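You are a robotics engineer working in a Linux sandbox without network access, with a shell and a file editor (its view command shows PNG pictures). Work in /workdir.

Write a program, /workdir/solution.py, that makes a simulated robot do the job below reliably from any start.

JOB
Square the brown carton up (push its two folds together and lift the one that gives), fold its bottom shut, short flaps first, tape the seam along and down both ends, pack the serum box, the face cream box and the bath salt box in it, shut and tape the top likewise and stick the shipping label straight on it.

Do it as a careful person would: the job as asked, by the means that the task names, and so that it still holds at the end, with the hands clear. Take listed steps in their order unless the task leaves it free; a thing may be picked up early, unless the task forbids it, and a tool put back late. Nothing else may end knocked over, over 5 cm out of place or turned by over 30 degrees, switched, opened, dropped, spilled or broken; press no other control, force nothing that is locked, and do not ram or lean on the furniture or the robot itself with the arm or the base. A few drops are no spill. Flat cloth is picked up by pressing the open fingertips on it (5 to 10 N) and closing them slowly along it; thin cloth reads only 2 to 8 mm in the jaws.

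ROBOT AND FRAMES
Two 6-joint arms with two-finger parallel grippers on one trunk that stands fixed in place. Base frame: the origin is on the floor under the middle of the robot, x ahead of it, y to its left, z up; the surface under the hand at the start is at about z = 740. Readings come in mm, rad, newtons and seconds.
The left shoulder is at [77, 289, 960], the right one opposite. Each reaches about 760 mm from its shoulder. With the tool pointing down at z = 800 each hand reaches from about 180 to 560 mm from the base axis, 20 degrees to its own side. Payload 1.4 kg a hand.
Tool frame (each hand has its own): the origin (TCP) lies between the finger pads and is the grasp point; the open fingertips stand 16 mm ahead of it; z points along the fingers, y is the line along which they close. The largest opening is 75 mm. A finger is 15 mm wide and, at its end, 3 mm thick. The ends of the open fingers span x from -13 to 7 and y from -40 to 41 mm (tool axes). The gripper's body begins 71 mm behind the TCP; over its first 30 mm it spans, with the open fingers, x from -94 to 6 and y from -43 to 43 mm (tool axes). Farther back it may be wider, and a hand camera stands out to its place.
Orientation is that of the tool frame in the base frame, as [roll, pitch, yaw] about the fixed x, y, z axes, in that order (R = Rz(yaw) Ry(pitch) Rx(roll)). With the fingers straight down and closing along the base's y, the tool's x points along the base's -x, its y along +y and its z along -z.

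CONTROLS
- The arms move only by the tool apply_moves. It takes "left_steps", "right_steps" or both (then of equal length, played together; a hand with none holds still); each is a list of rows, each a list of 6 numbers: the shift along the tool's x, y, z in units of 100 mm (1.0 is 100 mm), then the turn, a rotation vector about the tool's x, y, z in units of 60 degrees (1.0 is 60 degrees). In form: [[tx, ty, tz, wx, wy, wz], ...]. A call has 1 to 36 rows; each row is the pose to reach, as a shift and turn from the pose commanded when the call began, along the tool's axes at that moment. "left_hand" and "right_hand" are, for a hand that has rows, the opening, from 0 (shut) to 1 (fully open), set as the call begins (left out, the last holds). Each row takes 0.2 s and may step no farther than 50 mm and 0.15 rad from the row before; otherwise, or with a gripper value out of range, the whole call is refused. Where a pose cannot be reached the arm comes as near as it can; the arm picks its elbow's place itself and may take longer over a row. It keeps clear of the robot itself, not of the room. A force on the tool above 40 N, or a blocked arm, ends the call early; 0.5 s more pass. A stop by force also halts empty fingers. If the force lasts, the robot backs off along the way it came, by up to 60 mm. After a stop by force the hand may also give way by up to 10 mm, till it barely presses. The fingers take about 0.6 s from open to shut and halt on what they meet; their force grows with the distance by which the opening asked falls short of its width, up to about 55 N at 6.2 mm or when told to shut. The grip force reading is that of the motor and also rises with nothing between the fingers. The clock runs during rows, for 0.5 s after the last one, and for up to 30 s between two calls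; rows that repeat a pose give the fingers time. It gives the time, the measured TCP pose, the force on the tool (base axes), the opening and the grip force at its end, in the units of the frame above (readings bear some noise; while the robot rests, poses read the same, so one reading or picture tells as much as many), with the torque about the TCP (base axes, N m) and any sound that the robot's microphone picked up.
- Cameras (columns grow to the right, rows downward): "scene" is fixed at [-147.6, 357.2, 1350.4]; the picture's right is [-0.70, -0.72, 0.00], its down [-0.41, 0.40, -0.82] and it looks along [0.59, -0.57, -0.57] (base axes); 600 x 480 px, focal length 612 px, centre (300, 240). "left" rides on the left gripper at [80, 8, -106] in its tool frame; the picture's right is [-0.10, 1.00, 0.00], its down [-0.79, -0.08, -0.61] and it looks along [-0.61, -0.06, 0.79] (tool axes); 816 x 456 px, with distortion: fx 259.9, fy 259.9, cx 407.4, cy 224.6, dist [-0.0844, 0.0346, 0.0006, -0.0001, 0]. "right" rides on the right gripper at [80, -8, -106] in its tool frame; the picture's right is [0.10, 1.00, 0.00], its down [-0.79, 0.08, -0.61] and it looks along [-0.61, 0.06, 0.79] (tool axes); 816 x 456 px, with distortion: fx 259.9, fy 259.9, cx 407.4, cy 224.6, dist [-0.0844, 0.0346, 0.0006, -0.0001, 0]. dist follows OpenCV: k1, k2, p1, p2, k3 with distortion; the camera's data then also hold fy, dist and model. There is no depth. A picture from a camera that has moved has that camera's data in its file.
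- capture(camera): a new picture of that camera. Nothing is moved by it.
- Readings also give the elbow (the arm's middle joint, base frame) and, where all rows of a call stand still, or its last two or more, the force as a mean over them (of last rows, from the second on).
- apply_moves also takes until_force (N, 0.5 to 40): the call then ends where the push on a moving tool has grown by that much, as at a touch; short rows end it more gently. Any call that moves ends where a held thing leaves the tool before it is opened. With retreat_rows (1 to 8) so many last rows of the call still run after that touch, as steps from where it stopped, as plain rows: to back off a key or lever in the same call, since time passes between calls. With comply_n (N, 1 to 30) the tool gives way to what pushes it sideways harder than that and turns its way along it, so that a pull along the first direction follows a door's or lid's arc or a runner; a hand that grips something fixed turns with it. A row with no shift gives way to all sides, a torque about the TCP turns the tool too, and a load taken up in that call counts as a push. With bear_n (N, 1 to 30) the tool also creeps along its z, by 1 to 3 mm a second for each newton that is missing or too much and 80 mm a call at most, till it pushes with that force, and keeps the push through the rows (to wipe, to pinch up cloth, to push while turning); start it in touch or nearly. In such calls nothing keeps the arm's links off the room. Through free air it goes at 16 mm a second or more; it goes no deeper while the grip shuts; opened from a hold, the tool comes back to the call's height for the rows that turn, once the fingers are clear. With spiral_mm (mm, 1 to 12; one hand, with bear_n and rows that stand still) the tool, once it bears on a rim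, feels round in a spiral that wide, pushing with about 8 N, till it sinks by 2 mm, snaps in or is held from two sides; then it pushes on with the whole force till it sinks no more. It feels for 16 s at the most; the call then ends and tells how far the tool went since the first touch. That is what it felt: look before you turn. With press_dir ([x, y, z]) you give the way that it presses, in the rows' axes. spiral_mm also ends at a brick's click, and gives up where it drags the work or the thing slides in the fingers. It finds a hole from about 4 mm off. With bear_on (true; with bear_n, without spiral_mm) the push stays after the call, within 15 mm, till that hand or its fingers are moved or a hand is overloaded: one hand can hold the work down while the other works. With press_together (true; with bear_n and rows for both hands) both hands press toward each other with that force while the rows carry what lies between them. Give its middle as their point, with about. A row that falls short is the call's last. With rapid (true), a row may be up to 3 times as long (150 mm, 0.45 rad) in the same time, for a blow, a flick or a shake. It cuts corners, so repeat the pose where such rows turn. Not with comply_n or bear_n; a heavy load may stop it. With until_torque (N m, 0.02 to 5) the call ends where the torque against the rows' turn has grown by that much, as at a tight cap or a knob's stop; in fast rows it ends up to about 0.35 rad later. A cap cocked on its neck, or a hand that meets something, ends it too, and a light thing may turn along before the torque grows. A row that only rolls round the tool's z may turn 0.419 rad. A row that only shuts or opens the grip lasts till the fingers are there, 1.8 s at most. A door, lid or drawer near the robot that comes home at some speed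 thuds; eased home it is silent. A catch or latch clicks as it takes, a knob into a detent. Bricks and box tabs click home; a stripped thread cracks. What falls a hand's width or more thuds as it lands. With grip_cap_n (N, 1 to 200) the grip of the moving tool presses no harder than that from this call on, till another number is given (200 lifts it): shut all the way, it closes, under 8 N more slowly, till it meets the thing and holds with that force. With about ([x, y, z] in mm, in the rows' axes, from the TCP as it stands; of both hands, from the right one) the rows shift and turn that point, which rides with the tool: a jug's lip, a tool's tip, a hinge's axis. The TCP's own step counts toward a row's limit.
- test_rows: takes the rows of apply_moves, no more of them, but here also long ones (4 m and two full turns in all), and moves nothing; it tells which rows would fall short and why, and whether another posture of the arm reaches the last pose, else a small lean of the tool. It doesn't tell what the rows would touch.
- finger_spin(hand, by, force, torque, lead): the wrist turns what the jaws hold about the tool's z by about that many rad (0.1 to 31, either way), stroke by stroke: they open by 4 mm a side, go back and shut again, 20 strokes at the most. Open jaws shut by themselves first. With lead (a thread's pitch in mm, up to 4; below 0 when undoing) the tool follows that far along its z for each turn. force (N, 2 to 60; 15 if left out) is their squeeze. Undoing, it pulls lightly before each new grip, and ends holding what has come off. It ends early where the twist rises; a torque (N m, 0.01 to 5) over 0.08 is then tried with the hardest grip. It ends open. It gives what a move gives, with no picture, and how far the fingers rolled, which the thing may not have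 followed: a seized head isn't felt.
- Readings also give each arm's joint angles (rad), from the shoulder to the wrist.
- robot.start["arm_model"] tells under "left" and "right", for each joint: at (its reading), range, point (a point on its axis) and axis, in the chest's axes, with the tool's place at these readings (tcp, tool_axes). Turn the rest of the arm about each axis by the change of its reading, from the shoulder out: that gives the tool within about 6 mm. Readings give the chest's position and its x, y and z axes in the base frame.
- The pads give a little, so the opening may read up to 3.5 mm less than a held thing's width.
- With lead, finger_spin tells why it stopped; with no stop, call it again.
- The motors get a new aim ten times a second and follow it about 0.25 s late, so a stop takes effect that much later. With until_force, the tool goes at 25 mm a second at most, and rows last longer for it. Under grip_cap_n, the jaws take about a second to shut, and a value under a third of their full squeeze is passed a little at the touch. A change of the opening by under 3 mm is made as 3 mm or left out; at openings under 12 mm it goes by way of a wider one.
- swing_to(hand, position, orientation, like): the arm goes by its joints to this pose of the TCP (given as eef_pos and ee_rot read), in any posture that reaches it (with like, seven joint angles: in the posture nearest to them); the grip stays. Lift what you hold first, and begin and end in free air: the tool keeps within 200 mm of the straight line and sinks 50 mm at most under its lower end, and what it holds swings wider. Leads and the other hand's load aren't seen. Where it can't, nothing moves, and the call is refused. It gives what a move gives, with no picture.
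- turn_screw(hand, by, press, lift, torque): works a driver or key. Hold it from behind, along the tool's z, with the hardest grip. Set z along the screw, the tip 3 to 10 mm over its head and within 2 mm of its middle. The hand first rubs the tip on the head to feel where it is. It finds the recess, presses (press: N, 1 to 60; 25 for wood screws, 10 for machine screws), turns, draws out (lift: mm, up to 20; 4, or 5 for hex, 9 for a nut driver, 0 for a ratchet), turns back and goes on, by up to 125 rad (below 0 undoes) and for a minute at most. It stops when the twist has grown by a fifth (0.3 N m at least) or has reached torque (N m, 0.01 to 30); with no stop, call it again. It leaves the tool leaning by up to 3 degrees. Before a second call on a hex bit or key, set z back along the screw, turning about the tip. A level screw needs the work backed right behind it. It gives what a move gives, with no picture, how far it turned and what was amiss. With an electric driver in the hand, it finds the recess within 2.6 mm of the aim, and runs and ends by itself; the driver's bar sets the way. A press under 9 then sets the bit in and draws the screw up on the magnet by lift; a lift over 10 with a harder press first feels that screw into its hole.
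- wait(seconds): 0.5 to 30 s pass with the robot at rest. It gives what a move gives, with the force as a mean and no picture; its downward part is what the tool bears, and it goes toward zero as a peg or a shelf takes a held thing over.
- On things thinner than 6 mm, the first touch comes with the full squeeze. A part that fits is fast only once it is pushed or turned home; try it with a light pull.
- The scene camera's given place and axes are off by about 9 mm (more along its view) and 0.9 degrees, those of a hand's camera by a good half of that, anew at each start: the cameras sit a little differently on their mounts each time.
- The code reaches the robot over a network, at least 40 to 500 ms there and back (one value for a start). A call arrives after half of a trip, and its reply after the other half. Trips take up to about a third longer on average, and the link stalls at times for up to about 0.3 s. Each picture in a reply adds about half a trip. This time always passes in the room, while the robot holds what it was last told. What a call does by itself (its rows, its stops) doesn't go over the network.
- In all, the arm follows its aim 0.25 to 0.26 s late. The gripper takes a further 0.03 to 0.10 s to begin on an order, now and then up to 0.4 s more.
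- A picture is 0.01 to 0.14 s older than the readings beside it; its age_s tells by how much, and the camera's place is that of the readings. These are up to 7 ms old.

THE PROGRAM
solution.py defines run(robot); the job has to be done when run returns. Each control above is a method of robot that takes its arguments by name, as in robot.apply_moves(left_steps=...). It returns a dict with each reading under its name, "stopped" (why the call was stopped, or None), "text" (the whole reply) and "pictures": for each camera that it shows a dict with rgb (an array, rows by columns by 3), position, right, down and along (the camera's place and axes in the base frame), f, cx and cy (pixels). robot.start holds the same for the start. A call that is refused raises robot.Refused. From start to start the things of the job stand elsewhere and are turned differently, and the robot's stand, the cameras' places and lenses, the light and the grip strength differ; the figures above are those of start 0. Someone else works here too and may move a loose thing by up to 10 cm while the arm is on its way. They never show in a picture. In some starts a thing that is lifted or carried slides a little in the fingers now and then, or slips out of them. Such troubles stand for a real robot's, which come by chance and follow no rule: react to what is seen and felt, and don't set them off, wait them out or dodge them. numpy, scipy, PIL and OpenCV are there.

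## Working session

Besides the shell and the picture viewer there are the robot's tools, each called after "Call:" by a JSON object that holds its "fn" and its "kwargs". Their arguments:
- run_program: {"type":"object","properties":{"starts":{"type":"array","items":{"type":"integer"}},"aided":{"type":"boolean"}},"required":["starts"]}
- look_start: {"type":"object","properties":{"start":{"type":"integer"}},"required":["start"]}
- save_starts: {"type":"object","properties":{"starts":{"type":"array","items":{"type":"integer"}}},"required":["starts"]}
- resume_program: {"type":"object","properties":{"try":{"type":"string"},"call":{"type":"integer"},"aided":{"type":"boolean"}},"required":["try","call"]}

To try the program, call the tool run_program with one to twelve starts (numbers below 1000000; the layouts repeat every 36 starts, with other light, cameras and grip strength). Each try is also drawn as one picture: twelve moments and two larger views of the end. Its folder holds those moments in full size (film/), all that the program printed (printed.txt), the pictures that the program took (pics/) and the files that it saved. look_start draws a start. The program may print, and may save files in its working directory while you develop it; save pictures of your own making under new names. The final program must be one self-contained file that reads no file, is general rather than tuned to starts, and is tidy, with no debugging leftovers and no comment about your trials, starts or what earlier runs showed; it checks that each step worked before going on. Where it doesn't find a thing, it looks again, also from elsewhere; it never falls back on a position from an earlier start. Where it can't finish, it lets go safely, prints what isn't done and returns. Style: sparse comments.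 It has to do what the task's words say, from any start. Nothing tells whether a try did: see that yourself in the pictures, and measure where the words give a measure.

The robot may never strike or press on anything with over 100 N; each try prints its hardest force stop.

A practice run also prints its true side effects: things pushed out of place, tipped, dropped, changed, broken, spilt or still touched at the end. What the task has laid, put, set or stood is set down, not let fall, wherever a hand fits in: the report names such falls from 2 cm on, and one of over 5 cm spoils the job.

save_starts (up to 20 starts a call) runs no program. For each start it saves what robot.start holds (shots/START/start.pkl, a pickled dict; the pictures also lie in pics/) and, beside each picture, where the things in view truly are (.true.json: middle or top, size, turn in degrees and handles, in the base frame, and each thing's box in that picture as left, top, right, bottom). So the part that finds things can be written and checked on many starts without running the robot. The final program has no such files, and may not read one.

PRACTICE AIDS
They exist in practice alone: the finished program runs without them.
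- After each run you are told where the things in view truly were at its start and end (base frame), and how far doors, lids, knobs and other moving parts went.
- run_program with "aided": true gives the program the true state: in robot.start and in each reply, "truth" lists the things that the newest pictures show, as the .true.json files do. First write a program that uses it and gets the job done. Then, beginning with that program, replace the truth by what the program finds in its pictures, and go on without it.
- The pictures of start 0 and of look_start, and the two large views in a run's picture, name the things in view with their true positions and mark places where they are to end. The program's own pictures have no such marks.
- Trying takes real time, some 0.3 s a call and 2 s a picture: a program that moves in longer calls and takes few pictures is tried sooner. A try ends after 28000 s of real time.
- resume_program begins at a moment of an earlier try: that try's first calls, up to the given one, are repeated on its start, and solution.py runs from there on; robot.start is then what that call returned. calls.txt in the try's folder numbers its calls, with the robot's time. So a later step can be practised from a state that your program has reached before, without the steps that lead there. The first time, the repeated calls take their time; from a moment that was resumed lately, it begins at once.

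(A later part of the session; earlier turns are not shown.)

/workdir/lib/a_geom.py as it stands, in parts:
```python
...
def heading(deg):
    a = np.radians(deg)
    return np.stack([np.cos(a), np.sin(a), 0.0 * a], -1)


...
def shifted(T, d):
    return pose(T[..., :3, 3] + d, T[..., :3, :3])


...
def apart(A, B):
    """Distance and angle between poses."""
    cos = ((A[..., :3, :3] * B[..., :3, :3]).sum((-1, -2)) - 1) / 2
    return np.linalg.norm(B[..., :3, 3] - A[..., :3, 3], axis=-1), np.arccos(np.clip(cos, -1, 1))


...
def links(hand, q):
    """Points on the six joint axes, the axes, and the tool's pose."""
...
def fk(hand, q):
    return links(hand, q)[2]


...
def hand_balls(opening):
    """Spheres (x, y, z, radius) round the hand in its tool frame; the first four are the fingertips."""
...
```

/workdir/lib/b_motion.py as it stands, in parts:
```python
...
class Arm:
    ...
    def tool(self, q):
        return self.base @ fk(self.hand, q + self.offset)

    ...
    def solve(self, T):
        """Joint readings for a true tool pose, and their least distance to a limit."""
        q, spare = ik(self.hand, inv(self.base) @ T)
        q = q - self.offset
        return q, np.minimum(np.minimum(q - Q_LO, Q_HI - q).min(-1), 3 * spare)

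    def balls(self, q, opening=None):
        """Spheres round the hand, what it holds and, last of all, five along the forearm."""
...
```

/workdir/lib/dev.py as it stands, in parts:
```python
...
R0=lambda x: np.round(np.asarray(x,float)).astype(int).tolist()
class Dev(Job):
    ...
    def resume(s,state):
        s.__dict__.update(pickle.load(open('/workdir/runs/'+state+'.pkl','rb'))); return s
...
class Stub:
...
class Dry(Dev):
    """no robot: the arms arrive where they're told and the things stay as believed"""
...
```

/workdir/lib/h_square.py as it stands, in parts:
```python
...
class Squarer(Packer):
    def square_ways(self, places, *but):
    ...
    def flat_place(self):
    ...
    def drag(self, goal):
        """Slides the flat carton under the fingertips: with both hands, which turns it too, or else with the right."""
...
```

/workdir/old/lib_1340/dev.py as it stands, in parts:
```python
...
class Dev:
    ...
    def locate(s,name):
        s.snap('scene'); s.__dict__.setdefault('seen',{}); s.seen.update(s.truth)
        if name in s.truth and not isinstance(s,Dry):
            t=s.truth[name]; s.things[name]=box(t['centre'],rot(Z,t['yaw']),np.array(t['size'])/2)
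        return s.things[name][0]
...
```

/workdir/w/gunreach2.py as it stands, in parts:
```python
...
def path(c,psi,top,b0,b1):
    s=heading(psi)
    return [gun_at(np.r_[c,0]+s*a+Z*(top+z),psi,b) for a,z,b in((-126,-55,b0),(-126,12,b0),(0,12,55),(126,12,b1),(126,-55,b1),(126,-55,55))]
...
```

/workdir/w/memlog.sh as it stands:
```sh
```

```bash
cd /workdir/lib; cat i_label.py dev.py; cat ../w/vload.py; ls ../runs | tail -14; ls ../runs/076_start0 | head -80
```

```text
from h_square import *


# ---------------------------------------------------------------- the label

# The fingers' way as (ahead, up): off the feeder from the label's free end, and down onto the flap from the carton's middle.
PEEL = np.array([(0, 1), (-10, 21), (-40, 51), (-100, 71)], float)
LAY = np.array([(-42, 97), (-42, 60), (-52, 37), (-57, 22), (-85, 18), (-120, 42)], float)
LABEL_BESIDE = 37.0
LABEL_GRASPS = grid_of((22, 16), (-45, -30, -15, 0, 15, 30, 45), (1, -1))


class Labeller(Squarer):
    def label_poses(self, start, way, keys):
        pitch, twist, flip = LABEL_GRASPS.T
        side = np.cross(Z, way)
        R = frame(rot(side, pitch) @ way, flip[:, None] * side) @ rot(Y, twist)
        return pose(start + keys[:, :1] * way + keys[:, 1:] * Z, R[:, None])

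    def peel_poses(self):
        p = self.places["label"]
        T = self.label_poses(put(placed(p), [-59, 0, 76]), heading(p[2]), PEEL)
        return np.concatenate([T[:, :1] @ pose([0, 0, -50]), T], 1)

    def lay_label(self):
        """Peels the label off its feeder and lays it along the far flap, its hanging end first."""
        c = self.carton
        lay = self.label_poses(c.point(0, LABEL_BESIDE), c.u, LAY)
        w = Ways(self.left, np.concatenate([self.peel_poses(), lay], 1), 26)
        w.bonus = np.abs(LABEL_GRASPS[w.index]) @ [0.03, -0.008, 0]
        w.clear("room", TOP + c.bulk(), 12, slice(5)).clear("things", self.things("label"), 12, slice(5)).best()
        lay, peel = lay[w.index[0]], lambda: self.peel_poses()[w.index[0]]
        self.approach("label", lambda: self.reach("left", peel()[0], 26), ["left"], 16)
        self.go(mm=12, hold=1, left=[peel()[0], peel()[1]])
        self.go(grips=dict(left=0), hold=3, options=dict(grip_cap_n=200))
        self.show('label pinched')  #D
        self.go(mm=8, left=list(peel()[2:]))
        self.left.hold(np.array([[x, 0, z, 30.0] for x in (-20, 20) for z in (50, 100)]))
        try:
            self.go(left=shifted(self.left.goal, 50 * Z))
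            self.travel(self.around(), left=lay[0])
            self.go(mm=8, hold=1, left=list(lay[1:4]))
            self.show('label down')  #D
        finally:
            self.left.release()
        self.go(grips=dict(left=14), hold=2)
        self.go(mm=8, left=list(lay[4:]))

    def find_label(self):
        """The label's place on the carton, if it lies there."""
        c, shape = self.carton, label_shape(ON_BOTTOM - TABLE + 2, 0.0)
        views = self.sight(c.point(0, 20), 280, slant=2.0)
        plain = [v.filtered("plain") for v in views]
        p, score = search(plain, shape, np.r_[c.point(0, LABEL_BESIDE)[:2], c.yaw], 70, 45, 1)[0]
        p, share, _ = fit(plain, shape.model, p, shape.spread)
        trace('label on carton', (p[:2] - c.centre) @ np.c_[c.u, c.v][:2], p[2] - c.yaw, share, score)  #D
        self.label_place = p if share > 0.3 and score > 0.5 else None

    def press_label(self):
        points = put(placed(self.label_place, ON_BOTTOM + 2), [[x, 0, 0] for x in (42, 0, -42)])
        ways = [Ways(arm, fingertip_paths(points, np.tile(Z, (3, 1)), facing=0.7)) for arm in self.arms.values()]
        for w in ways:
            w.bonus = -w.T[:, 0, 2, 2]
            w.slope([self.carton.bulk()[0]] * 3, range(3)).clear("room", self.room(), 25)
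        w = max(ways, key=lambda w: w.score()[0])
        hand, keys = w.arm.hand, w.best()
        self.reach(hand, shifted(keys[0], 30 * Z), 0)
        for T in keys:
            self.go(mm=12, rows=2, **{hand: [shifted(T, 18 * Z), T, (T, -7 * Z), (T, -7 * Z), T, shifted(T, 18 * Z)]})

    def label(self):
        def review():
            self.find_label()
            if self.label_place is None:
                self.locate("label")

        self.label_place = None
        self.persist(self.lay_label, review, lambda: self.label_place is not None, 3)
        self.persist(self.press_label, self.find_label)
"""Development-only helpers: logging, truth comparison, dry runs."""
import sys, pickle, time, os, zlib
sys.path.insert(0,'/workdir/w')
from j_job import *
np.set_printoptions(precision=1,suppress=True,linewidth=200)
TRUE={"flat carton":("brown carton",0),"gun":("red tape gun",0),"label":("shipping label",90),**{n:(n,0) for n in SIZES}}
R1=lambda x: np.round(np.asarray(x,float),1).tolist()
R0=lambda x: np.round(np.asarray(x,float)).astype(int).tolist()
class Dev(Job):
    fallback=True; n=0; t=0; G=np.eye(4); truth={}; nview=0
    def __init__(s,robot):
        super().__init__(robot); s.all_truth={t['name']:t for t in robot.start.get('truth',[])}; s.t0=time.time()
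    def resume(s,state):
        s.__dict__.update(pickle.load(open('/workdir/runs/'+state+'.pkl','rb'))); return s
    def call(s,name,**args):
        r=super().call(name,**args); s.n+=1; s.t=r.get('t',s.t)
        if r.get('truth'): s.truth={**s.truth,**{t['name']:t for t in r['truth']}}; s.all_truth.update(s.truth)
        extra=[l for l in r['text'].split('\n') if l and not l.startswith(('left_','right_','chest','t:','stops so far','stopped')) and 'allow a turn' not in l and name!='capture']
        if r['stopped'] or extra: print('   #',s.n,r['stopped'] or '',*[e[:160] for e in extra],flush=True)
        return r
    def works(s,name,step):
        print(f'[{s.n}] t={s.t} real={time.time()-s.t0:.0f} cpu={time.process_time():.0f}',end=''); s.save(); return super().works(name,step)
    def save(s):
        if not isinstance(s,Dry): pickle.dump({k:v for k,v in s.__dict__.items() if k not in('robot',)},open(f'state{s.n}.pkl','wb'))
    def look(s,*hands):
        s.truth={}; return super().look(*hands)
    def log(s,kind,views,**more):
        V=[]
        for v in views:
            d=copy.copy(v.__dict__); d['png']=cv2.imencode('.png',d.pop('rgb'))[1]; d.pop('log'); d.pop('free'); V.append(d)
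        pickle.dump(dict(kind=kind,views=V,truth=s.truth,G=s.G,things=s.things(),places=s.places,carton=s.carton,**more),open(f'log{s.n}_{kind}.pkl','wb')); s.save()
    def true_place(s,name,truth=None):
        n,d=TRUE[name]; t=(truth or s.truth).get(n)
        if t: return np.r_[put(s.G,t['centre'])[:2],t['yaw']+d+bearing(s.G[:,0])]
    def surveyed(s,found,views):
        N=[n for n in found if s.true_place(n,s.all_truth) is not None and n!='gun' and is_sure(n,*found[n][1:])]
        if len(N)>1:
            A=np.array([s.true_place(n,s.all_truth)[:2] for n in N]); B=np.array([found[n][0][:2] for n in N]); a,b=A-A.mean(0),B-B.mean(0)
            th=np.degrees(np.arctan2((a[:,0]*b[:,1]-a[:,1]*b[:,0]).sum(),(a*b).sum()))
            s.G=pose(np.r_[B.mean(0),0],rot(Z,th))@pose(np.r_[-A.mean(0),0]); print('    gauge',R0(B.mean(0)-A.mean(0)),R1(th),'edge',s.edge)
        for n,f in found.items():
            t=s.true_place(n,s.all_truth); print('   ',n,R0(f[0]),None if t is None else R1(np.r_[(f[0]-t)[:2],wrap(f[0][2]-t[2],SHAPES[n].period)]),np.round(f[1:],2).tolist())
        s.truth=s.all_truth; s.log('survey',views,edge=s.edge,clutter=s.clutter)
    def spotted(s,name,views,span,turn,p,marks):
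        t=s.true_place(name); s.log('spot',views,name=name,span=span,turn=turn,p=p,marks=marks,true=t); e=None
        if t is not None: e=np.r_[(p-t)[:2],wrap(p[2]-t[2],SHAPES[name].period)]
        print(f'[{s.n}] spot',name,span,R0(p),'err',None if e is None else R1(e),np.round(marks,2).tolist(),flush=True)
        if s.fallback and e is not None and (np.abs(e*[1,1,2]).max()>11 or not is_sure(name,*marks)) and np.abs(t-s.places[name])[:2].max()<span:
            print('    TRUTH USED'); return p-e,(1,99,1)
        return p,marks
    def true_carton(s):
        c=s.carton; T=s.truth; end='bottom' if c.rim>900 else 'top'
        fl={k:T.get(f'brown carton {k} {end} flap') for k in('left','right','front','back')}; fl={k:t for k,t in fl.items() if t}
        lg=[k for k in('front','back') if k in fl]; sh=[k for k in('left','right') if k in fl]
        if not lg or not sh or len(lg)+len(sh)<3: return None
        piv={k:put(s.G,t['pivot']) for k,t in fl.items()}; ax={k:spun(s.G,t['axis']) for k,t in fl.items()}
        mid=np.mean([piv[k] for k in (lg if len(lg)==2 else sh)],0)
        u=unit(piv['left']-piv['right']) if len(sh)==2 else unit(ax[lg[0]]); u=u*np.sign(u@c.u); yaw=bearing(u); v=heading(yaw+90)
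        lying=abs(ax[sh[0]][2])>.3; up=Z if lying else v
        w=unit(piv['front']-piv['back']) if len(lg)==2 else unit(ax[sh[0]]); w=w*np.sign(w@up); shear=np.degrees(np.arcsin(w@u))
        ang=dict(c.angle)
        for k in sh: ang['R' if (piv[k]-mid)@u>0 else 'L']=fl[k]['now']
        for k in lg: ang['B' if (piv[k]-mid)@up>0 else 'F']=fl[k]['now']
        if lying!=isinstance(c,Lying): print('    TRUE lying',lying); return None
        if lying: mid=mid+(50.5 if len(lg)==2 else 46.5)*v-76.7*w
        elif abs(mid[2]-c.rim)>12: print('    TRUE rim',mid[2]); return None
        return np.r_[mid[:2],yaw,shear,[ang[k] for k in 'LRFB']]
    def tracked(s,views,span,turn,p,share,count):
        t=s.true_carton(); s.log('track',views,span=span,turn=turn,p=p,marks=(share,count),true=t)
        print(f'[{s.n}] t={s.t} track',type(s.carton).__name__,R0(p),'err',None if t is None else R0(p-t),round(share,2),count,flush=True)
        if s.fallback and t is not None and (np.abs((p-t)*[1,1,2,2,1,1,1,1]).max()>10 or share<.34):
            print('    TRUTH USED'); return t,1,99
        return p,share,count
    def confirmed(s,views,p,share,count):
        t=s.true_carton(); s.log('confirm',views,p=p,marks=(share,count),true=t)
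        print(f'[{s.n}] confirm',R0((p-s.carton.state)[:3]),round(share,2),count,'true',None if t is None else R0((t-s.carton.state)[:3]),flush=True)
        if s.fallback and t is not None: return t,1,99
        return p,share,count
    def show(s,tag=''):
        o=f'[{s.n}] t={s.t} {tag}'
        for h,a in s.arms.items():
            o+=f' | {h[0]} p={R0(a.at[:3,3])} e={R0(a.at[:3,3]-a.goal[:3,3])}/{np.degrees(apart(a.at,a.goal)[1]):.0f} W={R0(a.exerted())} o={a.opening}'
        print(o.replace(', ',','),flush=True)
    def roller(s,tag):
        c=s.carton; d=put(s.right.at,s.right.lever)-c.point(0,0); G=s.right.at@inv(s.grasp)
        print(f'[{s.n}] {tag} roller',round(d@c.u),round(d@c.v),round(d[2]),'beta',round(np.degrees(np.arctan2(-G[2,0],G[:3,0]@c.u))),flush=True)
class Stub:
    class Refused(Exception): pass
    def __init__(s): s.start=pickle.load(open('/workdir/shots/19/start.pkl','rb'))
class Dry(Dev):
    """no robot: the arms arrive where they're told and the things stay as believed"""
    quiet=True
    def call(s,name,**args):
        s.n+=1
        if name=='apply_moves':
            k=max(len(v) for kk,v in args.items() if kk.endswith('_steps')); s.t=round(s.t+k*.2+.9,1)
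            for a in s.arms.values():
                a.q=a.aim; a.opening=a.width
            if s.right.width==0 and s.fake: s.right.opening=s.fake
            if s.left.width==0 and s.fake: s.left.opening=s.fake
        return {'stopped':None,'text':'heard: rip, snap','pictures':{}}
    fake=0
    def pick(s,hand,name,grasp): s.fake=SIZES[name][1]; super().pick(hand,name,grasp); s.fake=0
    def take_gun(s,g): s.fake=22; super().take_gun(g); s.fake=0
    def look(s,*hands): s.t+=.5*len(hands); s.nview+=len(hands); return []
    def spot(s,*a,**k): return True
    def track(s): s.sight(s.carton.middle(),340)
    def track_squared(s): s.track()
    def approach_carton(s,go,hands): go(); s.look(*hands)
    def find_label(s): s.sight(s.carton.point(0,20),280,slant=2.0); s.label_place=np.r_[s.carton.point(0,37)[:2],s.carton.yaw]
    def show(s,tag=''): pass
    def roller(s,tag): pass
    def survey(s):
        D=pickle.load(open(f'/workdir/w/layout{s.layout}.pkl','rb')); s.places=dict(D['T']); s.edge=D['edge']; s.clutter=D['cl']
        s.places['label'][2]=wrap(s.places['label'][2],180)
        s.travel(UNSEEN,**{h:fk(h,SURVEY[-1]) for h in HANDS})
    def curve(s,*a,**k):
        Q,short=super().curve(*a,**k)
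        if short>8: print('    CURVE short',round(float(short)),sys._getframe(2).f_code.co_name,sys._getframe(3).f_code.co_name,sys._getframe(4).f_code.co_name)
        return Q,short
if __name__=='__main__':
    for k in sys.argv[1:]:
        print('######## layout',k); j=Dry(Stub()); j.layout=k; j.run(); print('views',j.nview,'calls',j.n,'t',j.t)
import sys; sys.path.insert(0,'/workdir/lib'); sys.path.insert(0,'/workdir/w')
from b2_cam import *
import pickle,time
from mont import mont
np.set_printoptions(precision=2,suppress=True,linewidth=190)
STARTS=(0,1,3,4,6,9,11,17,22,23,30,32)
def load(s,run='075'):
    arms={h:Arm(h) for h in HANDS}; V=[]; truth={}
    for h in HANDS: arms[h].mount=nominal_mount(h)
    for v in pickle.load(open(f'/workdir/runs/{run}_start{s}/views.pkl','rb')):
        for h in HANDS: arms[h].q=v['q'][h]; arms[h].opening=v['o']
        V.append(View(v['pic'],arms[v['h']],arms[OTHER[v['h']]])); truth.update({t['name']:t for t in v['truth']})
    return arms,V,truth
def loadcal(s):
    arms,V,tr=load(s); c=Calibration.__new__(Calibration); c.views=V; c.x,c.i,c.j,c.a,c.b,c.miss=pickle.load(open(f'/tmp/cal{s}.pkl','rb'))
    for h in HANDS: arms[h].base,arms[h].offset,arms[h].mount=c.arm_model(h,c.x)
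    for v,T in zip(V,c.poses(c.x)): v.place(T)
    return arms,V,tr,c
from b3_find import *
def draw(v,edges,own=(),im=None,col=(0,255,0),sc=1):
    im=cv2.resize(v.rgb[...,::-1],None,fx=sc,fy=sc,interpolation=cv2.INTER_CUBIC) if im is None else im
    P,D,_=pieces(edges); ok=v.shows(P,own)
    for a,b in zip(v.project(P[ok]-.7*D[ok]),v.project(P[ok]+.7*D[ok])): cv2.line(im,tuple((((a+.5)*sc-.5)*16).astype(int).tolist()),tuple((((b+.5)*sc-.5)*16).astype(int).tolist()),col,1,cv2.LINE_AA,4)
    return im
def crop(v,edges,own=(),size=260):
    uv=v.project(edges.reshape(-1,3)); lo,hi=uv.min(0),uv.max(0); sc=float(np.clip(size/((hi-lo).max()+20),.4,4)); im=draw(v,edges,own,sc=sc)
    return cv2.getRectSubPix(im,(size,size),tuple((np.clip((lo+hi)/2,0,[816,456])*sc).tolist()))
def truthp(tr):
    T={n:np.r_[tr[n]['centre'][:2],tr[n]['yaw']] for n in SIZES}
    for a,b,d in(('flat carton','brown carton',0),('gun','red tape gun',0),('label','shipping label',90)):
        if b in tr: T[a]=np.r_[tr[b]['centre'][:2],tr[b]['yaw']+d]
    return T
def aligned(s):
    """calibrated views in the truth's frame"""
    arms,V,tr,c=loadcal(s); D=pickle.load(open(f'/tmp/found{s}.pkl','rb')); T=D['T']; N=[n for n in T if n!='gun']
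    A=np.array([D['F'][n][0][:2] for n in N]); Bt=np.array([T[n][:2] for n in N]); a,b=A-A.mean(0),Bt-Bt.mean(0)
    th=np.degrees(np.arctan2((a[:,0]*b[:,1]-a[:,1]*b[:,0]).sum(),(a*b).sum()))
    G=pose(np.r_[Bt.mean(0),0],rot(Z,th))@pose(np.r_[-A.mean(0),0]); balance(V); cloud=c.apply(G@D['L'])
    return arms,V,T,cloud
075_start32
075_start4
075_start6
075_start9
076_start0
076_start1
076_start17
076_start22
076_start23
076_start3
076_start30
076_start32
076_start4
076_start9
calls.txt
film
film.png
log106_spot.pkl
log28_survey.pkl
log30_spot.pkl
log39_spot.pkl
log41_spot.pkl
log52_spot.pkl
log58_spot.pkl
log61_spot.pkl
log78_track.pkl
log83_track.pkl
log88_track.pkl
log93_track.pkl
log97_spot.pkl
pics
printed.txt
solution.py
state0.pkl
state106.pkl
state28.pkl
state30.pkl
state39.pkl
state41.pkl
state52.pkl
state58.pkl
state61.pkl
state78.pkl
state83.pkl
state88.pkl
state93.pkl
state95.pkl
state97.pkl
```

```bash
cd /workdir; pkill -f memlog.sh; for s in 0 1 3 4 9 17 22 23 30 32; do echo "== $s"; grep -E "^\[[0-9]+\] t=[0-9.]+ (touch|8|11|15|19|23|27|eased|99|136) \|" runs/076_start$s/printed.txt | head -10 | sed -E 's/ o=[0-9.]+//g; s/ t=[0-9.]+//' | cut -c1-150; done
```

```text
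== 0
[63] touch | l p=[481,-110,755] e=[-2,11,-1]/3 W=[1,-7,-7] | r p=[403,-481,755] e=[-1,14,-4]/3 W=[0,3,1]
[64] 8 | l p=[480,-110,755] e=[-1,0,0]/0 W=[-2,-8,-6] | r p=[404,-477,765] e=[1,3,0]/1 W=[1,7,1]
[65] 11 | l p=[479,-111,756] e=[-2,-1,1]/0 W=[-2,-11,-6] | r p=[403,-475,775] e=[0,5,0]/1 W=[2,10,1]
[66] 15 | l p=[478,-113,756] e=[-3,-3,1]/1 W=[-3,-14,-6] | r p=[405,-474,778] e=[1,7,2]/1 W=[3,13,0]
[67] 19 | l p=[477,-114,756] e=[-4,-4,2]/1 W=[-4,-18,-7] | r p=[405,-472,778] e=[1,9,3]/2 W=[4,17,0]
[68] 23 | l p=[476,-115,756] e=[-5,-5,1]/1 W=[-5,-21,-7] | r p=[407,-471,782] e=[4,10,6]/2 W=[5,20,-2]
[69] 27 | l p=[475,-117,758] e=[-6,-7,3]/1 W=[-6,-25,-7] | r p=[409,-466,789] e=[6,14,9]/3 W=[6,23,-3]
[70] eased | l p=[481,-109,755] e=[0,1,0]/1 W=[-1,-4,-4] | r p=[411,-477,795] e=[3,3,4]/1 W=[1,3,-2]
[71] 99 | l p=[482,-107,755] e=[1,4,0]/0 W=[-1,-2,-4] | r p=[442,-320,903] e=[-2,-7,0]/1 W=[0,3,-1]
[73] 136 | l p=[509,19,902] e=[1,2,-2]/1 W=[0,0,0] | r p=[459,-223,850] e=[-2,6,-8]/1 W=[0,0,0]
== 1
[63] touch | l p=[440,-35,754] e=[-3,15,0]/4 W=[2,-9,-8] | r p=[475,-415,754] e=[-7,15,-5]/3 W=[0,2,1]
[64] 8 | l p=[440,-33,755] e=[1,1,1]/0 W=[1,-8,-6] | r p=[473,-411,762] e=[-1,4,-3]/1 W=[-1,7,2]
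[65] 11 | l p=[440,-35,756] e=[1,0,2]/0 W=[1,-11,-7] | r p=[472,-409,774] e=[-2,6,0]/1 W=[-1,10,1]
[66] 15 | l p=[439,-36,756] e=[0,-1,2]/1 W=[2,-15,-7] | r p=[474,-408,778] e=[-1,8,3]/2 W=[-1,13,-1]
[67] 19 | l p=[440,-37,757] e=[0,-2,3]/1 W=[2,-19,-7] | r p=[474,-405,781] e=[-1,10,6]/2 W=[-2,17,-2]
[68] 23 | l p=[440,-38,758] e=[0,-3,3]/1 W=[2,-22,-7] | r p=[474,-404,781] e=[-1,12,6]/2 W=[-2,21,-1]
[69] 27 | l p=[440,-40,759] e=[1,-5,5]/1 W=[3,-26,-8] | r p=[474,-398,792] e=[-1,17,14]/3 W=[-1,24,-5]
[70] eased | l p=[441,-33,755] e=[1,2,1]/0 W=[0,-4,-5] | r p=[478,-409,797] e=[-1,3,2]/0 W=[-1,4,-1]
[71] 99 | l p=[440,-33,755] e=[0,2,0]/0 W=[0,-2,-5] | r p=[459,-247,902] e=[-2,-4,-1]/1 W=[0,3,-1]
[73] 136 | l p=[423,94,903] e=[-3,0,-1]/0 W=[0,0,1] | r p=[450,-150,851] e=[-2,8,-7]/1 W=[0,0,-1]
== 3
[70] touch | l p=[470,-167,753] e=[-2,12,-2]/3 W=[2,-8,-8] | r p=[504,-547,757] e=[-1,15,-2]/3 W=[-1,3,0]
[71] 8 | l p=[469,-167,754] e=[-1,0,1]/0 W=[1,-8,-6] | r p=[502,-544,763] e=[-2,3,-4]/2 W=[-1,7,1]
[72] 11 | l p=[469,-168,755] e=[-1,-1,2]/1 W=[1,-11,-7] | r p=[504,-542,779] e=[0,6,2]/1 W=[-1,10,0]
[73] 15 | l p=[469,-168,755] e=[-1,-1,2]/1 W=[1,-15,-7] | r p=[505,-539,784] e=[1,8,7]/1 W=[-1,13,-1]
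[74] 19 | l p=[468,-170,755] e=[-2,-3,3]/1 W=[2,-18,-7] | r p=[506,-535,787] e=[2,12,10]/2 W=[-1,17,-2]
[75] eased | l p=[471,-166,754] e=[1,2,2]/0 W=[0,-4,-5] | r p=[505,-543,789] e=[1,3,1]/0 W=[0,4,-1]
[76] 99 | l p=[471,-166,754] e=[1,2,1]/0 W=[0,-2,-5] | r p=[487,-372,899] e=[-2,3,-4]/1 W=[-1,2,0]
[78] 136 | l p=[459,-37,900] e=[0,1,-2]/1 W=[0,0,0] | r p=[475,-287,849] e=[-6,3,-9]/2 W=[0,0,0]
== 4
[80] touch | l p=[404,-221,758] e=[-1,12,2]/3 W=[2,-9,-8] | r p=[447,-600,757] e=[-2,12,-2]/2 W=[0,3,0]
[81] 8 | l p=[403,-220,758] e=[-1,0,1]/1 W=[1,-9,-6] | r p=[445,-597,767] e=[-2,3,0]/1 W=[-1,7,1]
[82] 11 | l p=[403,-221,759] e=[0,-1,2]/0 W=[1,-11,-6] | r p=[445,-596,781] e=[-2,5,4]/1 W=[-1,10,-1]
[83] 15 | l p=[403,-222,759] e=[-1,-1,2]/0 W=[2,-15,-7] | r p=[446,-593,783] e=[-1,7,6]/2 W=[-1,13,-1]
[84] 19 | l p=[402,-223,761] e=[-2,-2,3]/0 W=[2,-19,-7] | r p=[446,-592,784] e=[-1,8,7]/2 W=[-2,17,-2]
[96] touch | l p=[398,-217,757] e=[-3,13,1]/3 W=[2,-9,-9] | r p=[447,-596,757] e=[-3,13,-2]/3 W=[-1,3,0]
[97] 8 | l p=[398,-217,758] e=[0,0,2]/0 W=[1,-9,-7] | r p=[446,-593,768] e=[-1,3,2]/1 W=[-1,7,0]
[98] 11 | l p=[399,-217,759] e=[0,0,2]/0 W=[1,-11,-7] | r p=[446,-591,779] e=[-1,5,2]/1 W=[-1,10,0]
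[99] 15 | l p=[398,-218,759] e=[-1,-1,3]/0 W=[2,-15,-7] | r p=[447,-589,783] e=[0,7,6]/1 W=[-1,13,-1]
[100] 19 | l p=[397,-220,760] e=[-2,-3,3]/1 W=[2,-19,-7] | r p=[446,-586,783] e=[-1,10,6]/2 W=[-2,17,-1]
== 9
== 17
[62] touch | l p=[435,-97,756] e=[-5,15,1]/4 W=[3,-9,-9] | r p=[551,-460,756] e=[-5,17,-3]/3 W=[-1,3,0]
[63] 8 | l p=[434,-96,757] e=[0,1,1]/0 W=[3,-8,-6] | r p=[552,-456,767] e=[1,4,1]/1 W=[-3,6,0]
[64] 11 | l p=[435,-97,757] e=[0,1,1]/0 W=[4,-11,-6] | r p=[550,-454,778] e=[-1,6,2]/1 W=[-3,9,0]
[65] 15 | l p=[435,-98,758] e=[0,-1,2]/0 W=[5,-14,-7] | r p=[551,-452,781] e=[0,8,5]/1 W=[-4,13,-1]
[66] 19 | l p=[435,-98,758] e=[0,-1,2]/1 W=[6,-18,-7] | r p=[550,-450,782] e=[-1,10,5]/2 W=[-5,16,-1]
[67] 23 | l p=[435,-100,760] e=[0,-3,4]/1 W=[7,-21,-7] | r p=[550,-446,786] e=[-1,14,8]/2 W=[-6,20,-2]
[68] eased | l p=[435,-95,756] e=[0,2,0]/0 W=[1,-4,-5] | r p=[551,-455,789] e=[1,4,2]/0 W=[-1,4,-1]
[69] 99 | l p=[435,-95,756] e=[0,3,1]/0 W=[1,-2,-5] | r p=[495,-301,900] e=[0,-4,-3]/1 W=[-1,3,0]
[71] 136 | l p=[391,27,903] e=[-1,1,-3]/1 W=[0,0,1] | r p=[458,-216,847] e=[-10,0,-11]/3 W=[0,0,0]
[81] touch | l p=[395,19,756] e=[-9,19,1]/5 W=[5,-13,-15] | r p=[506,-337,841] e=[-1,5,-3]/1 W=[0,1,1]
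== 22
== 23
[62] touch | l p=[444,-181,755] e=[-2,17,1]/4 W=[2,-11,-9] | r p=[468,-563,755] e=[-2,19,-4]/4 W=[-1,2,0]
[63] 8 | l p=[443,-180,756] e=[-1,1,1]/1 W=[1,-9,-7] | r p=[468,-559,764] e=[-1,3,-2]/1 W=[-1,7,1]
[64] 11 | l p=[442,-181,757] e=[-1,0,2]/0 W=[1,-11,-7] | r p=[467,-557,776] e=[-1,5,0]/1 W=[0,10,0]
[65] 15 | l p=[443,-182,758] e=[-1,-1,2]/1 W=[1,-15,-7] | r p=[469,-556,782] e=[1,7,7]/1 W=[-1,13,-2]
[66] eased | l p=[444,-179,756] e=[0,2,1]/0 W=[0,-4,-5] | r p=[469,-560,787] e=[0,2,2]/1 W=[0,3,-1]
[67] 99 | l p=[445,-178,756] e=[1,3,1]/1 W=[0,-3,-5] | r p=[497,-469,977] e=[40,-78,74]/23 W=[-3,16,-12]
[69] 136 | l p=[425,-41,893] e=[-10,10,-12]/3 W=[1,-1,1] | r p=[449,-299,849] e=[-3,6,-9]/1 W=[-1,1,0]
== 30
[53] touch | l p=[419,55,756] e=[-9,19,0]/4 W=[6,-12,-16] | r p=[510,-317,756] e=[-9,17,-4]/3 W=[-1,2,0]
[54] 8 | l p=[418,56,757] e=[-1,1,1]/1 W=[3,-9,-7] | r p=[507,-314,765] e=[-3,3,0]/2 W=[-2,6,1]
[55] 11 | l p=[417,56,757] e=[-1,1,1]/0 W=[3,-12,-7] | r p=[506,-312,777] e=[-4,5,1]/1 W=[-2,9,0]
[56] 15 | l p=[417,54,757] e=[-1,-1,1]/0 W=[4,-15,-7] | r p=[507,-311,779] e=[-2,6,3]/2 W=[-3,13,-1]
[57] 19 | l p=[417,54,758] e=[-2,-2,1]/0 W=[5,-19,-7] | r p=[506,-309,780] e=[-3,8,4]/2 W=[-4,17,-1]
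[58] 23 | l p=[417,52,758] e=[-2,-3,2]/1 W=[5,-22,-8] | r p=[508,-307,783] e=[-1,10,6]/2 W=[-4,20,-2]
[59] 27 | l p=[417,51,759] e=[-1,-4,3]/1 W=[6,-26,-8] | r p=[511,-300,793] e=[1,17,13]/3 W=[-5,24,-4]
[60] eased | l p=[417,57,756] e=[-1,2,0]/1 W=[1,-5,-5] | r p=[513,-310,797] e=[-1,4,3]/1 W=[-1,3,-2]
[61] 99 | l p=[418,57,756] e=[-1,2,0]/1 W=[1,-3,-5] | r p=[474,-156,904] e=[2,-8,1]/1 W=[-1,3,-1]
[63] 136 | l p=[385,182,906] e=[-2,0,-1]/0 W=[0,0,0] | r p=[446,-76,856] e=[-5,-10,-2]/3 W=[1,2,-3]
== 32
[53] touch | l p=[490,-14,756] e=[-3,12,1]/3 W=[3,-8,-8] | r p=[578,-384,758] e=[-2,14,-1]/2 W=[-1,3,0]
[54] 8 | l p=[489,-13,756] e=[0,0,0]/1 W=[2,-8,-6] | r p=[575,-381,766] e=[-3,3,-2]/2 W=[-2,7,1]
[55] 11 | l p=[490,-14,756] e=[0,0,0]/0 W=[2,-11,-6] | r p=[576,-378,780] e=[-1,6,2]/1 W=[-3,10,0]
[56] 15 | l p=[489,-15,757] e=[-1,-1,1]/0 W=[3,-14,-6] | r p=[577,-376,782] e=[0,8,4]/1 W=[-3,13,0]
[57] 19 | l p=[488,-16,757] e=[-2,-3,2]/1 W=[4,-18,-7] | r p=[579,-373,786] e=[2,11,8]/2 W=[-4,17,-1]
[58] eased | l p=[490,-12,756] e=[0,1,0]/1 W=[1,-4,-4] | r p=[576,-382,786] e=[0,2,1]/0 W=[0,4,-1]
[59] 99 | l p=[490,-10,756] e=[0,4,0]/1 W=[0,-2,-4] | r p=[583,-290,974] e=[48,-72,71]/20 W=[-5,15,-10]
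[61] 136 | l p=[449,117,895] e=[-9,5,-11]/3 W=[1,0,2] | r p=[508,-134,849] e=[-6,1,-9]/2 W=[0,1,-1]
[71] touch | l p=[429,-45,766] e=[5,-17,11]/4 W=[0,0,-3] | r p=[491,-301,895] e=[-2,3,-2]/1 W=[0,0,0]
[72] eased | l p=[429,-45,767] e=[5,-18,11]/3 W=[0,0,-3] | r p=[485,-286,892] e=[-6,15,-5]/3 W=[0,1,0]
```

```bash
cd /workdir; grep -h "#" runs/076_start4/printed.txt | cut -c1-220; cat > w/offs.py <<'E'
import sys; sys.path.insert(0,'/workdir/lib')
from dev import *
import b_motion
import io
for s,n in ((0,61),(1,61),(3,68),(4,78),(17,60),(30,51),(32,51)):
    import glob
    ns=sorted(int(f.split('state')[-1][:-4]) for f in glob.glob(f'/workdir/runs/076_start{s}/state*.pkl'))
    n=max(k for k in ns if k<=n)
    j=Dry(Stub()).resume(f'076_start{s}/state{n}')
    place=j.places['flat carton']; u=heading(place[2])
    with contextlib.redirect_stdout(io.StringIO()):
        l,r=j.square_ways(place[None])
    out=[]
    for arm,T,sg in ((j.left,l.T[0][1],1),(j.right,shifted(r.T[0][0],20*Z),-1)):
        q=arm.solve(T)[0]
        for F in (19,23,27):
            f=sg*F*u+(-(5+F/10)*Z if sg>0 else 1.8*Z)
            lag=arm.lag(q,f); mm,rad=apart(fk(arm.hand,q),fk(arm.hand,q+lag))
            out.append(f'{arm.hand[0]}{F}: {mm:.0f}mm {rad:.2f} {np.abs(lag).max():.2f}')
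    print(s,R0(place),' | '.join(out))
E
python w/offs.py
```

```text
   # 69 stopped in row 2 (right hand): the force on the tool passed its limit at 40 N (the readings are from after the stop); the commanded pose is now the measured one
   # 85 stopped in row 2 (right hand): the arm was blocked (hand on something outside); the commanded pose is now the measured one
0 [461, -239, -102] l19: 102mm 0.26 0.18 | l23: 125mm 0.33 0.23 | l27: 148mm 0.40 0.28 | r19: 100mm 0.36 0.30 | r23: 121mm 0.44 0.37 | r27: 141mm 0.51 0.43
1 [455, -170, -84] l19: 73mm 0.24 0.20 | l23: 93mm 0.31 0.25 | l27: 113mm 0.38 0.30 | r19: 110mm 0.38 0.29 | r23: 133mm 0.46 0.35 | r27: 155mm 0.54 0.42
3 [485, -301, -85] l19: 77mm 0.22 0.18 | l23: 99mm 0.29 0.23 | l27: 121mm 0.36 0.29 | r19: 124mm 0.42 0.26 | r23: 150mm 0.52 0.32 | r27: 174mm 0.61 0.37
4 [420, -353, -83] l19: 83mm 0.28 0.25 | l23: 108mm 0.36 0.32 | l27: 133mm 0.44 0.38 | r19: 126mm 0.46 0.32 | r23: 152mm 0.56 0.38 | r27: 176mm 0.66 0.45
17 [477, -227, -71] l19: 79mm 0.29 0.27 | l23: 103mm 0.37 0.33 | l27: 127mm 0.45 0.40 | r19: 130mm 0.46 0.29 | r23: 157mm 0.56 0.35 | r27: 182mm 0.66 0.41
30 [461, -79, -76] l19: 84mm 0.29 0.20 | l23: 107mm 0.37 0.25 | l27: 130mm 0.45 0.30 | r19: 109mm 0.38 0.30 | r23: 132mm 0.46 0.37 | r27: 154mm 0.54 0.43
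32 [521, -143, -76] l19: 71mm 0.24 0.21 | l23: 91mm 0.30 0.26 | l27: 110mm 0.37 0.31 | r19: 126mm 0.41 0.29 | r23: 152mm 0.50 0.36 | r27: 177mm 0.59 0.42
```

```bash
cd /workdir; grep -h -B3 -A2 "held thing\|other arm" runs/076_start*/printed.txt | cut -c1-260 | head -70
```

```text
    pair 123 l:reac2.0,trun5.2,flap1.8,room4.8 r:reac1.3,trun8.0,flap1.8,room4.8
[137] confirm [2, -2, 0] 0.61 127 true [1, 2, -1]
[138] t=298.2 in | l p=[356,-126,889] e=[2,-4,1]/1 W=[0,0,-2] o=75.0 | r p=[474,-305,893] e=[-4,1,5]/1 W=[1,-1,-4] o=75.0
   # 139 stopped in row 1 (right hand): the held thing left the tool; the commanded pose is now the measured one
    RETRY stopped in row 1 (right hand): the held thing left the tool; the commanded pose is now the measured one
    way left l:reac1.7,trun8.0,othe4.4,room2.2
    way right r:reac1.7,trun4.7,othe1.4,room2.6
--
[177] up roller 113 10 7 beta 86
[178] over roller 104 -4 9 beta 81
    RETRY the tape does not take
   # 182 stopped in row 21 (right hand): the held thing left the tool; the commanded pose is now the measured one heard: thud
taping its bottom failed: stopped in row 21 (right hand): the held thing left the tool; the commanded pose is now the measured one
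[183] t=372.3 real=1129 cpu=55    ===== letting go
[185] t=375.0 real=1135 cpu=55    ===== setting the box down
--
[44] t=98.9 dragged | l p=[435,-77,764] e=[1,6,-4]/1 W=[-1,-1,-5] o=0.0 | r p=[553,-353,766] e=[14,13,-1]/4 W=[-2,-2,-4] o=0.0
    way left l:reac2.0,trun8.0,othe4.7,room4.9
    way right r:reac1.8,trun2.6,othe1.7,room3.8
   # 47  right hand out of reach, approached as far as the arm can: row 7 (row 7: the arm would meet the other arm; short by 34.0 mm and 0.105 rad)
squaring the carton up failed: a pose is out of reach
[48] t=106.2 real=375 cpu=39    ===== letting go
   # 50  right hand out of reach, approached as far as the arm can: row 2 (row 2: the arm would meet the other arm; short by 13.0 mm and 0.0 rad)
[52] t=110.8 real=384 cpu=39    ===== setting the box down
[52] t=110.8 real=384 cpu=39    ===== laying the tape gun down
--
[44] t=99.5 dragged | l p=[429,-46,764] e=[4,-7,-4]/2 W=[-2,1,-3] o=0.0 | r p=[569,-315,765] e=[-1,-8,-3]/2 W=[0,1,-5] o=0.0
    way left l:reac2.5,trun8.0,othe5.8,room4.9
    way right r:reac2.1,trun2.6,othe1.7,room3.8
   # 47  right hand out of reach, approached as far as the arm can: row 7 (row 7: the arm would meet the other arm; short by 15.0 mm and 0.052 rad)
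squaring the carton up failed: a pose is out of reach
[48] t=107.1 real=348 cpu=37    ===== letting go
   # 50  right hand out of reach, approached as far as the arm can: row 1 (row 1: the arm would meet the other arm; short by 12.0 mm and 0.017 rad)
[51] t=110.9 real=356 cpu=37    ===== setting the box down
[51] t=110.9 real=356 cpu=37    ===== laying the tape gun down
```

View /workdir/runs/076_start30/film.png

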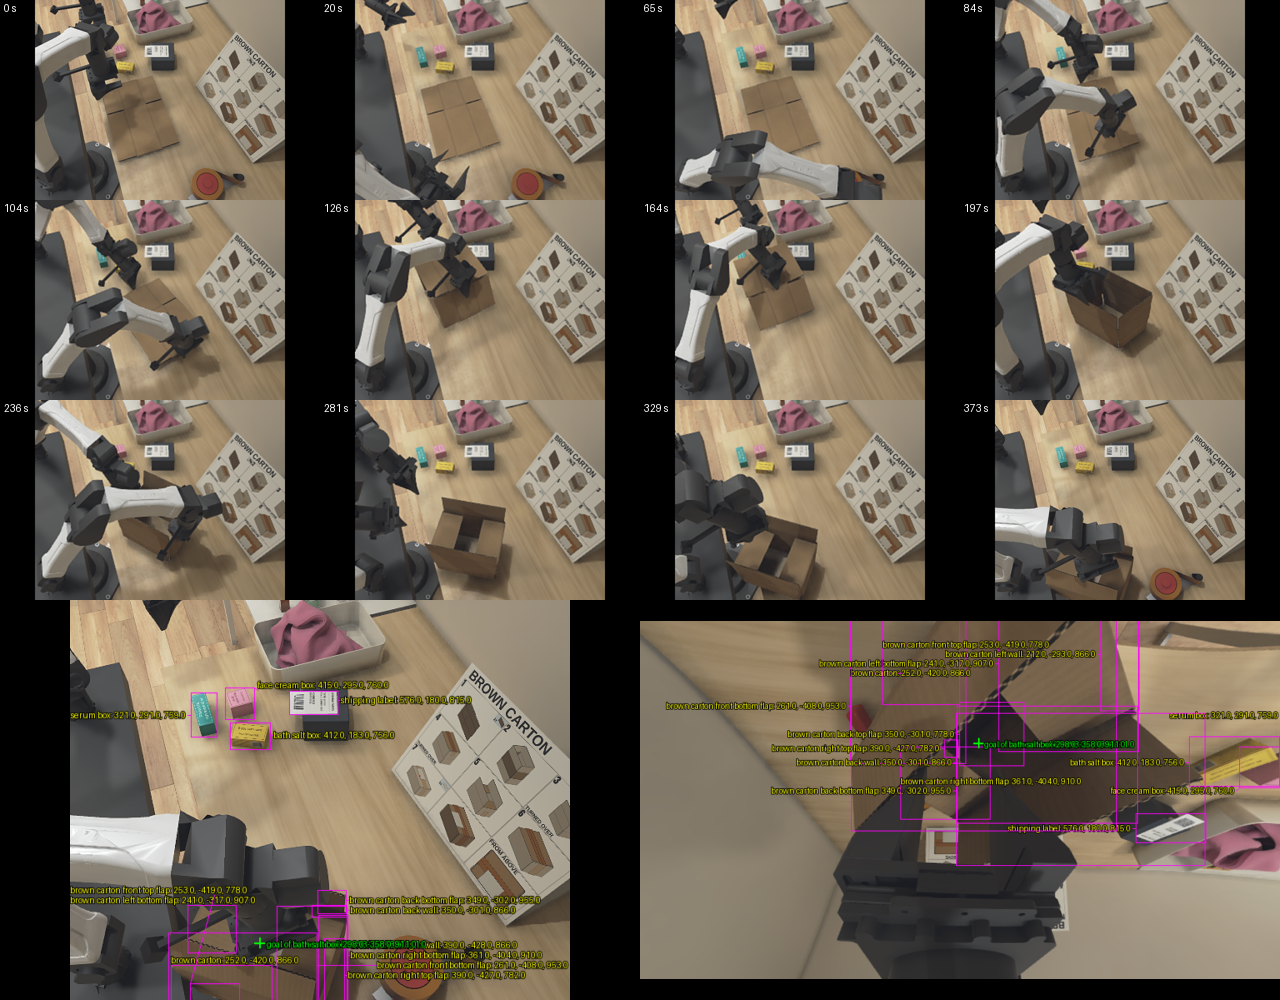

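```bash
cd /workdir; ls runs/076_start9/state* runs/076_start22/state*; cat > w/t_meet.py <<'E'
import sys; sys.path.insert(0,'/workdir/lib')
from dev import *
class D(Dry):
    def play(s,paths,grips=None,hold=0,fast=False,**o):
        q={h:a.aim for h,a in s.arms.items()}
        n=max([len(p) for p in paths.values()]+[0]); out=[]
        for i in range(n):
            for h,p in paths.items(): q[h]=p[min(i,len(p)-1)][0]
            A,B=(s.arms[h].balls(q[h]) for h in HANDS)
            d=np.linalg.norm(A[:,None,:3]-B[None,:,:3],axis=-1)-A[:,None,3]-B[None,:,3]
            k=np.unravel_index(d.argmin(),d.shape); out.append(f'{i+1}:{d.min():.0f}({k[0]},{k[1]})')
            if i==6: print('  at',[R0(s.arms[h].tool(q[h])[:3,3]) for h in HANDS],[R0(np.degrees(q[h])) for h in HANDS],[R0(links(h,q[h])[0][2]) for h in HANDS])
        print('[',s.n+1,']',list(paths),*out)
        super().play(paths,grips,hold,fast,**o)
    def spot(s,*a,**k): return True
for st in ('076_start9/state42','076_start22/state42'):
    j=D(Stub()).resume(st)
    j.approach=lambda *a,**k: None
    goal=j.flat_place(); j.drag(goal); j.locate('flat carton')
print(len(hand_balls(0)))
E
python w/t_meet.py
```

```text
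runs/076_start22/state0.pkl
runs/076_start22/state28.pkl
runs/076_start22/state30.pkl
runs/076_start22/state39.pkl
runs/076_start22/state42.pkl
runs/076_start22/state48.pkl
runs/076_start22/state52.pkl
runs/076_start22/state54.pkl
runs/076_start22/state63.pkl
runs/076_start9/state0.pkl
runs/076_start9/state28.pkl
runs/076_start9/state30.pkl
runs/076_start9/state39.pkl
runs/076_start9/state42.pkl
runs/076_start9/state48.pkl
runs/076_start9/state51.pkl
runs/076_start9/state53.pkl
runs/076_start9/state62.pkl
    flat [512.8, -117.6, -78.2] [480.0, -100.0, -66.0] 1.2
    pair 79 l:reac3.0,trun7.9,room3.9,slop3.2 r:reac1.8,trun8.0,room6.3,slop3.1
  at [[471, -47, 768], [547, -283, 767]] [[45, 63, 56, 45, 87, -74], [6, 61, 61, 59, 90, -92]] [[239, 118, 1080], [310, -273, 1087]]
[ 43 ] ['left', 'right'] 1:137(30,30) 2:127(30,30) 3:117(30,30) 4:107(30,30) 5:98(30,30) 6:88(30,30) 7:79(30,30) 8:79(30,30) 9:79(30,30) 10:79(30,30)
[ 44 ] ['left', 'right'] 1:81(30,30) 2:84(30,30) 3:87(30,30) 4:90(30,30) 5:93(30,30) 6:97(30,30)
[ 45 ] ['left', 'right'] 1:97(30,30) 2:97(30,30) 3:97(30,30) 4:97(30,30)
    way left l:reac2.5,trun8.0,othe5.8,room4.9
    way right r:reac2.1,trun2.6,othe1.7,room3.8
  at [[425, -19, 913], [549, -254, 812]] [[43, 38, 68, 50, 84, -27], [9, 59, 53, 68, 90, -89]] [[195, 175, 1167], [304, -259, 1094]]
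[ 46 ] ['left'] 1:94(30,30) 2:95(15,30) 3:92(15,30) 4:95(15,30) 5:102(15,30) 6:103(15,32) 7:107(15,32) 8:115(15,32) 9:115(14,37)
  at [[422, -14, 943], [408, -211, 851]] [[41, 35, 66, 52, 82, -15], [35, 26, 118, 34, 127, -94]] [[189, 187, 1176], [173, -221, 1196]]
[ 47 ] ['right'] 1:97(14,37) 2:82(14,36) 3:64(14,36) 4:49(14,36) 5:42(14,36) 6:38(28,36) 7:48(25,36) 8:62(25,36) 9:63(28,33) 10:63(28,33) 11:75(25,33)
    flat [468.5, -135.3, -53.8] [480.0, -150.0, -74.0] 1.0
    pair 116 l:reac2.5,trun7.9,room5.0,slop3.4 r:reac2.6,trun8.0,room4.9,slop3.0
  at [[402, -88, 768], [598, -316, 767]] [[53, 62, 58, 46, 88, -46], [2, 65, 54, 51, 90, -74]] [[213, 98, 1084], [319, -291, 1072]]
[ 43 ] ['left', 'right'] 1:108(36,39) 2:109(36,39) 3:110(36,39) 4:111(36,39) 5:111(36,39) 6:111(36,39) 7:111(36,39)
[ 44 ] ['left', 'right'] 1:120(36,39) 2:130(36,39) 3:126(30,30) 4:123(30,30) 5:119(30,30) 6:117(30,30)
[ 45 ] ['left', 'right'] 1:117(30,30) 2:117(30,30) 3:117(30,30) 4:117(30,30)
    way left l:reac2.0,trun8.0,othe4.7,room4.9
    way right r:reac1.8,trun2.6,othe1.7,room3.8
[ 46 ] ['left'] 1:119(15,30) 2:126(15,30) 3:139(15,30) 4:147(15,32) 5:152(28,37) 6:154(14,36)
  at [[422, -64, 943], [441, -245, 886]] [[45, 45, 51, 59, 83, -11], [26, 16, 125, 19, 121, -96]] [[205, 154, 1148], [143, -260, 1214]]
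[ 47 ] ['right'] 1:124(14,36) 2:98(14,32) 3:72(14,32) 4:52(14,32) 5:40(14,32) 6:39(14,32) 7:42(25,32) 8:48(22,32) 9:63(10,22) 10:61(22,22) 11:75(25,33)
36
```

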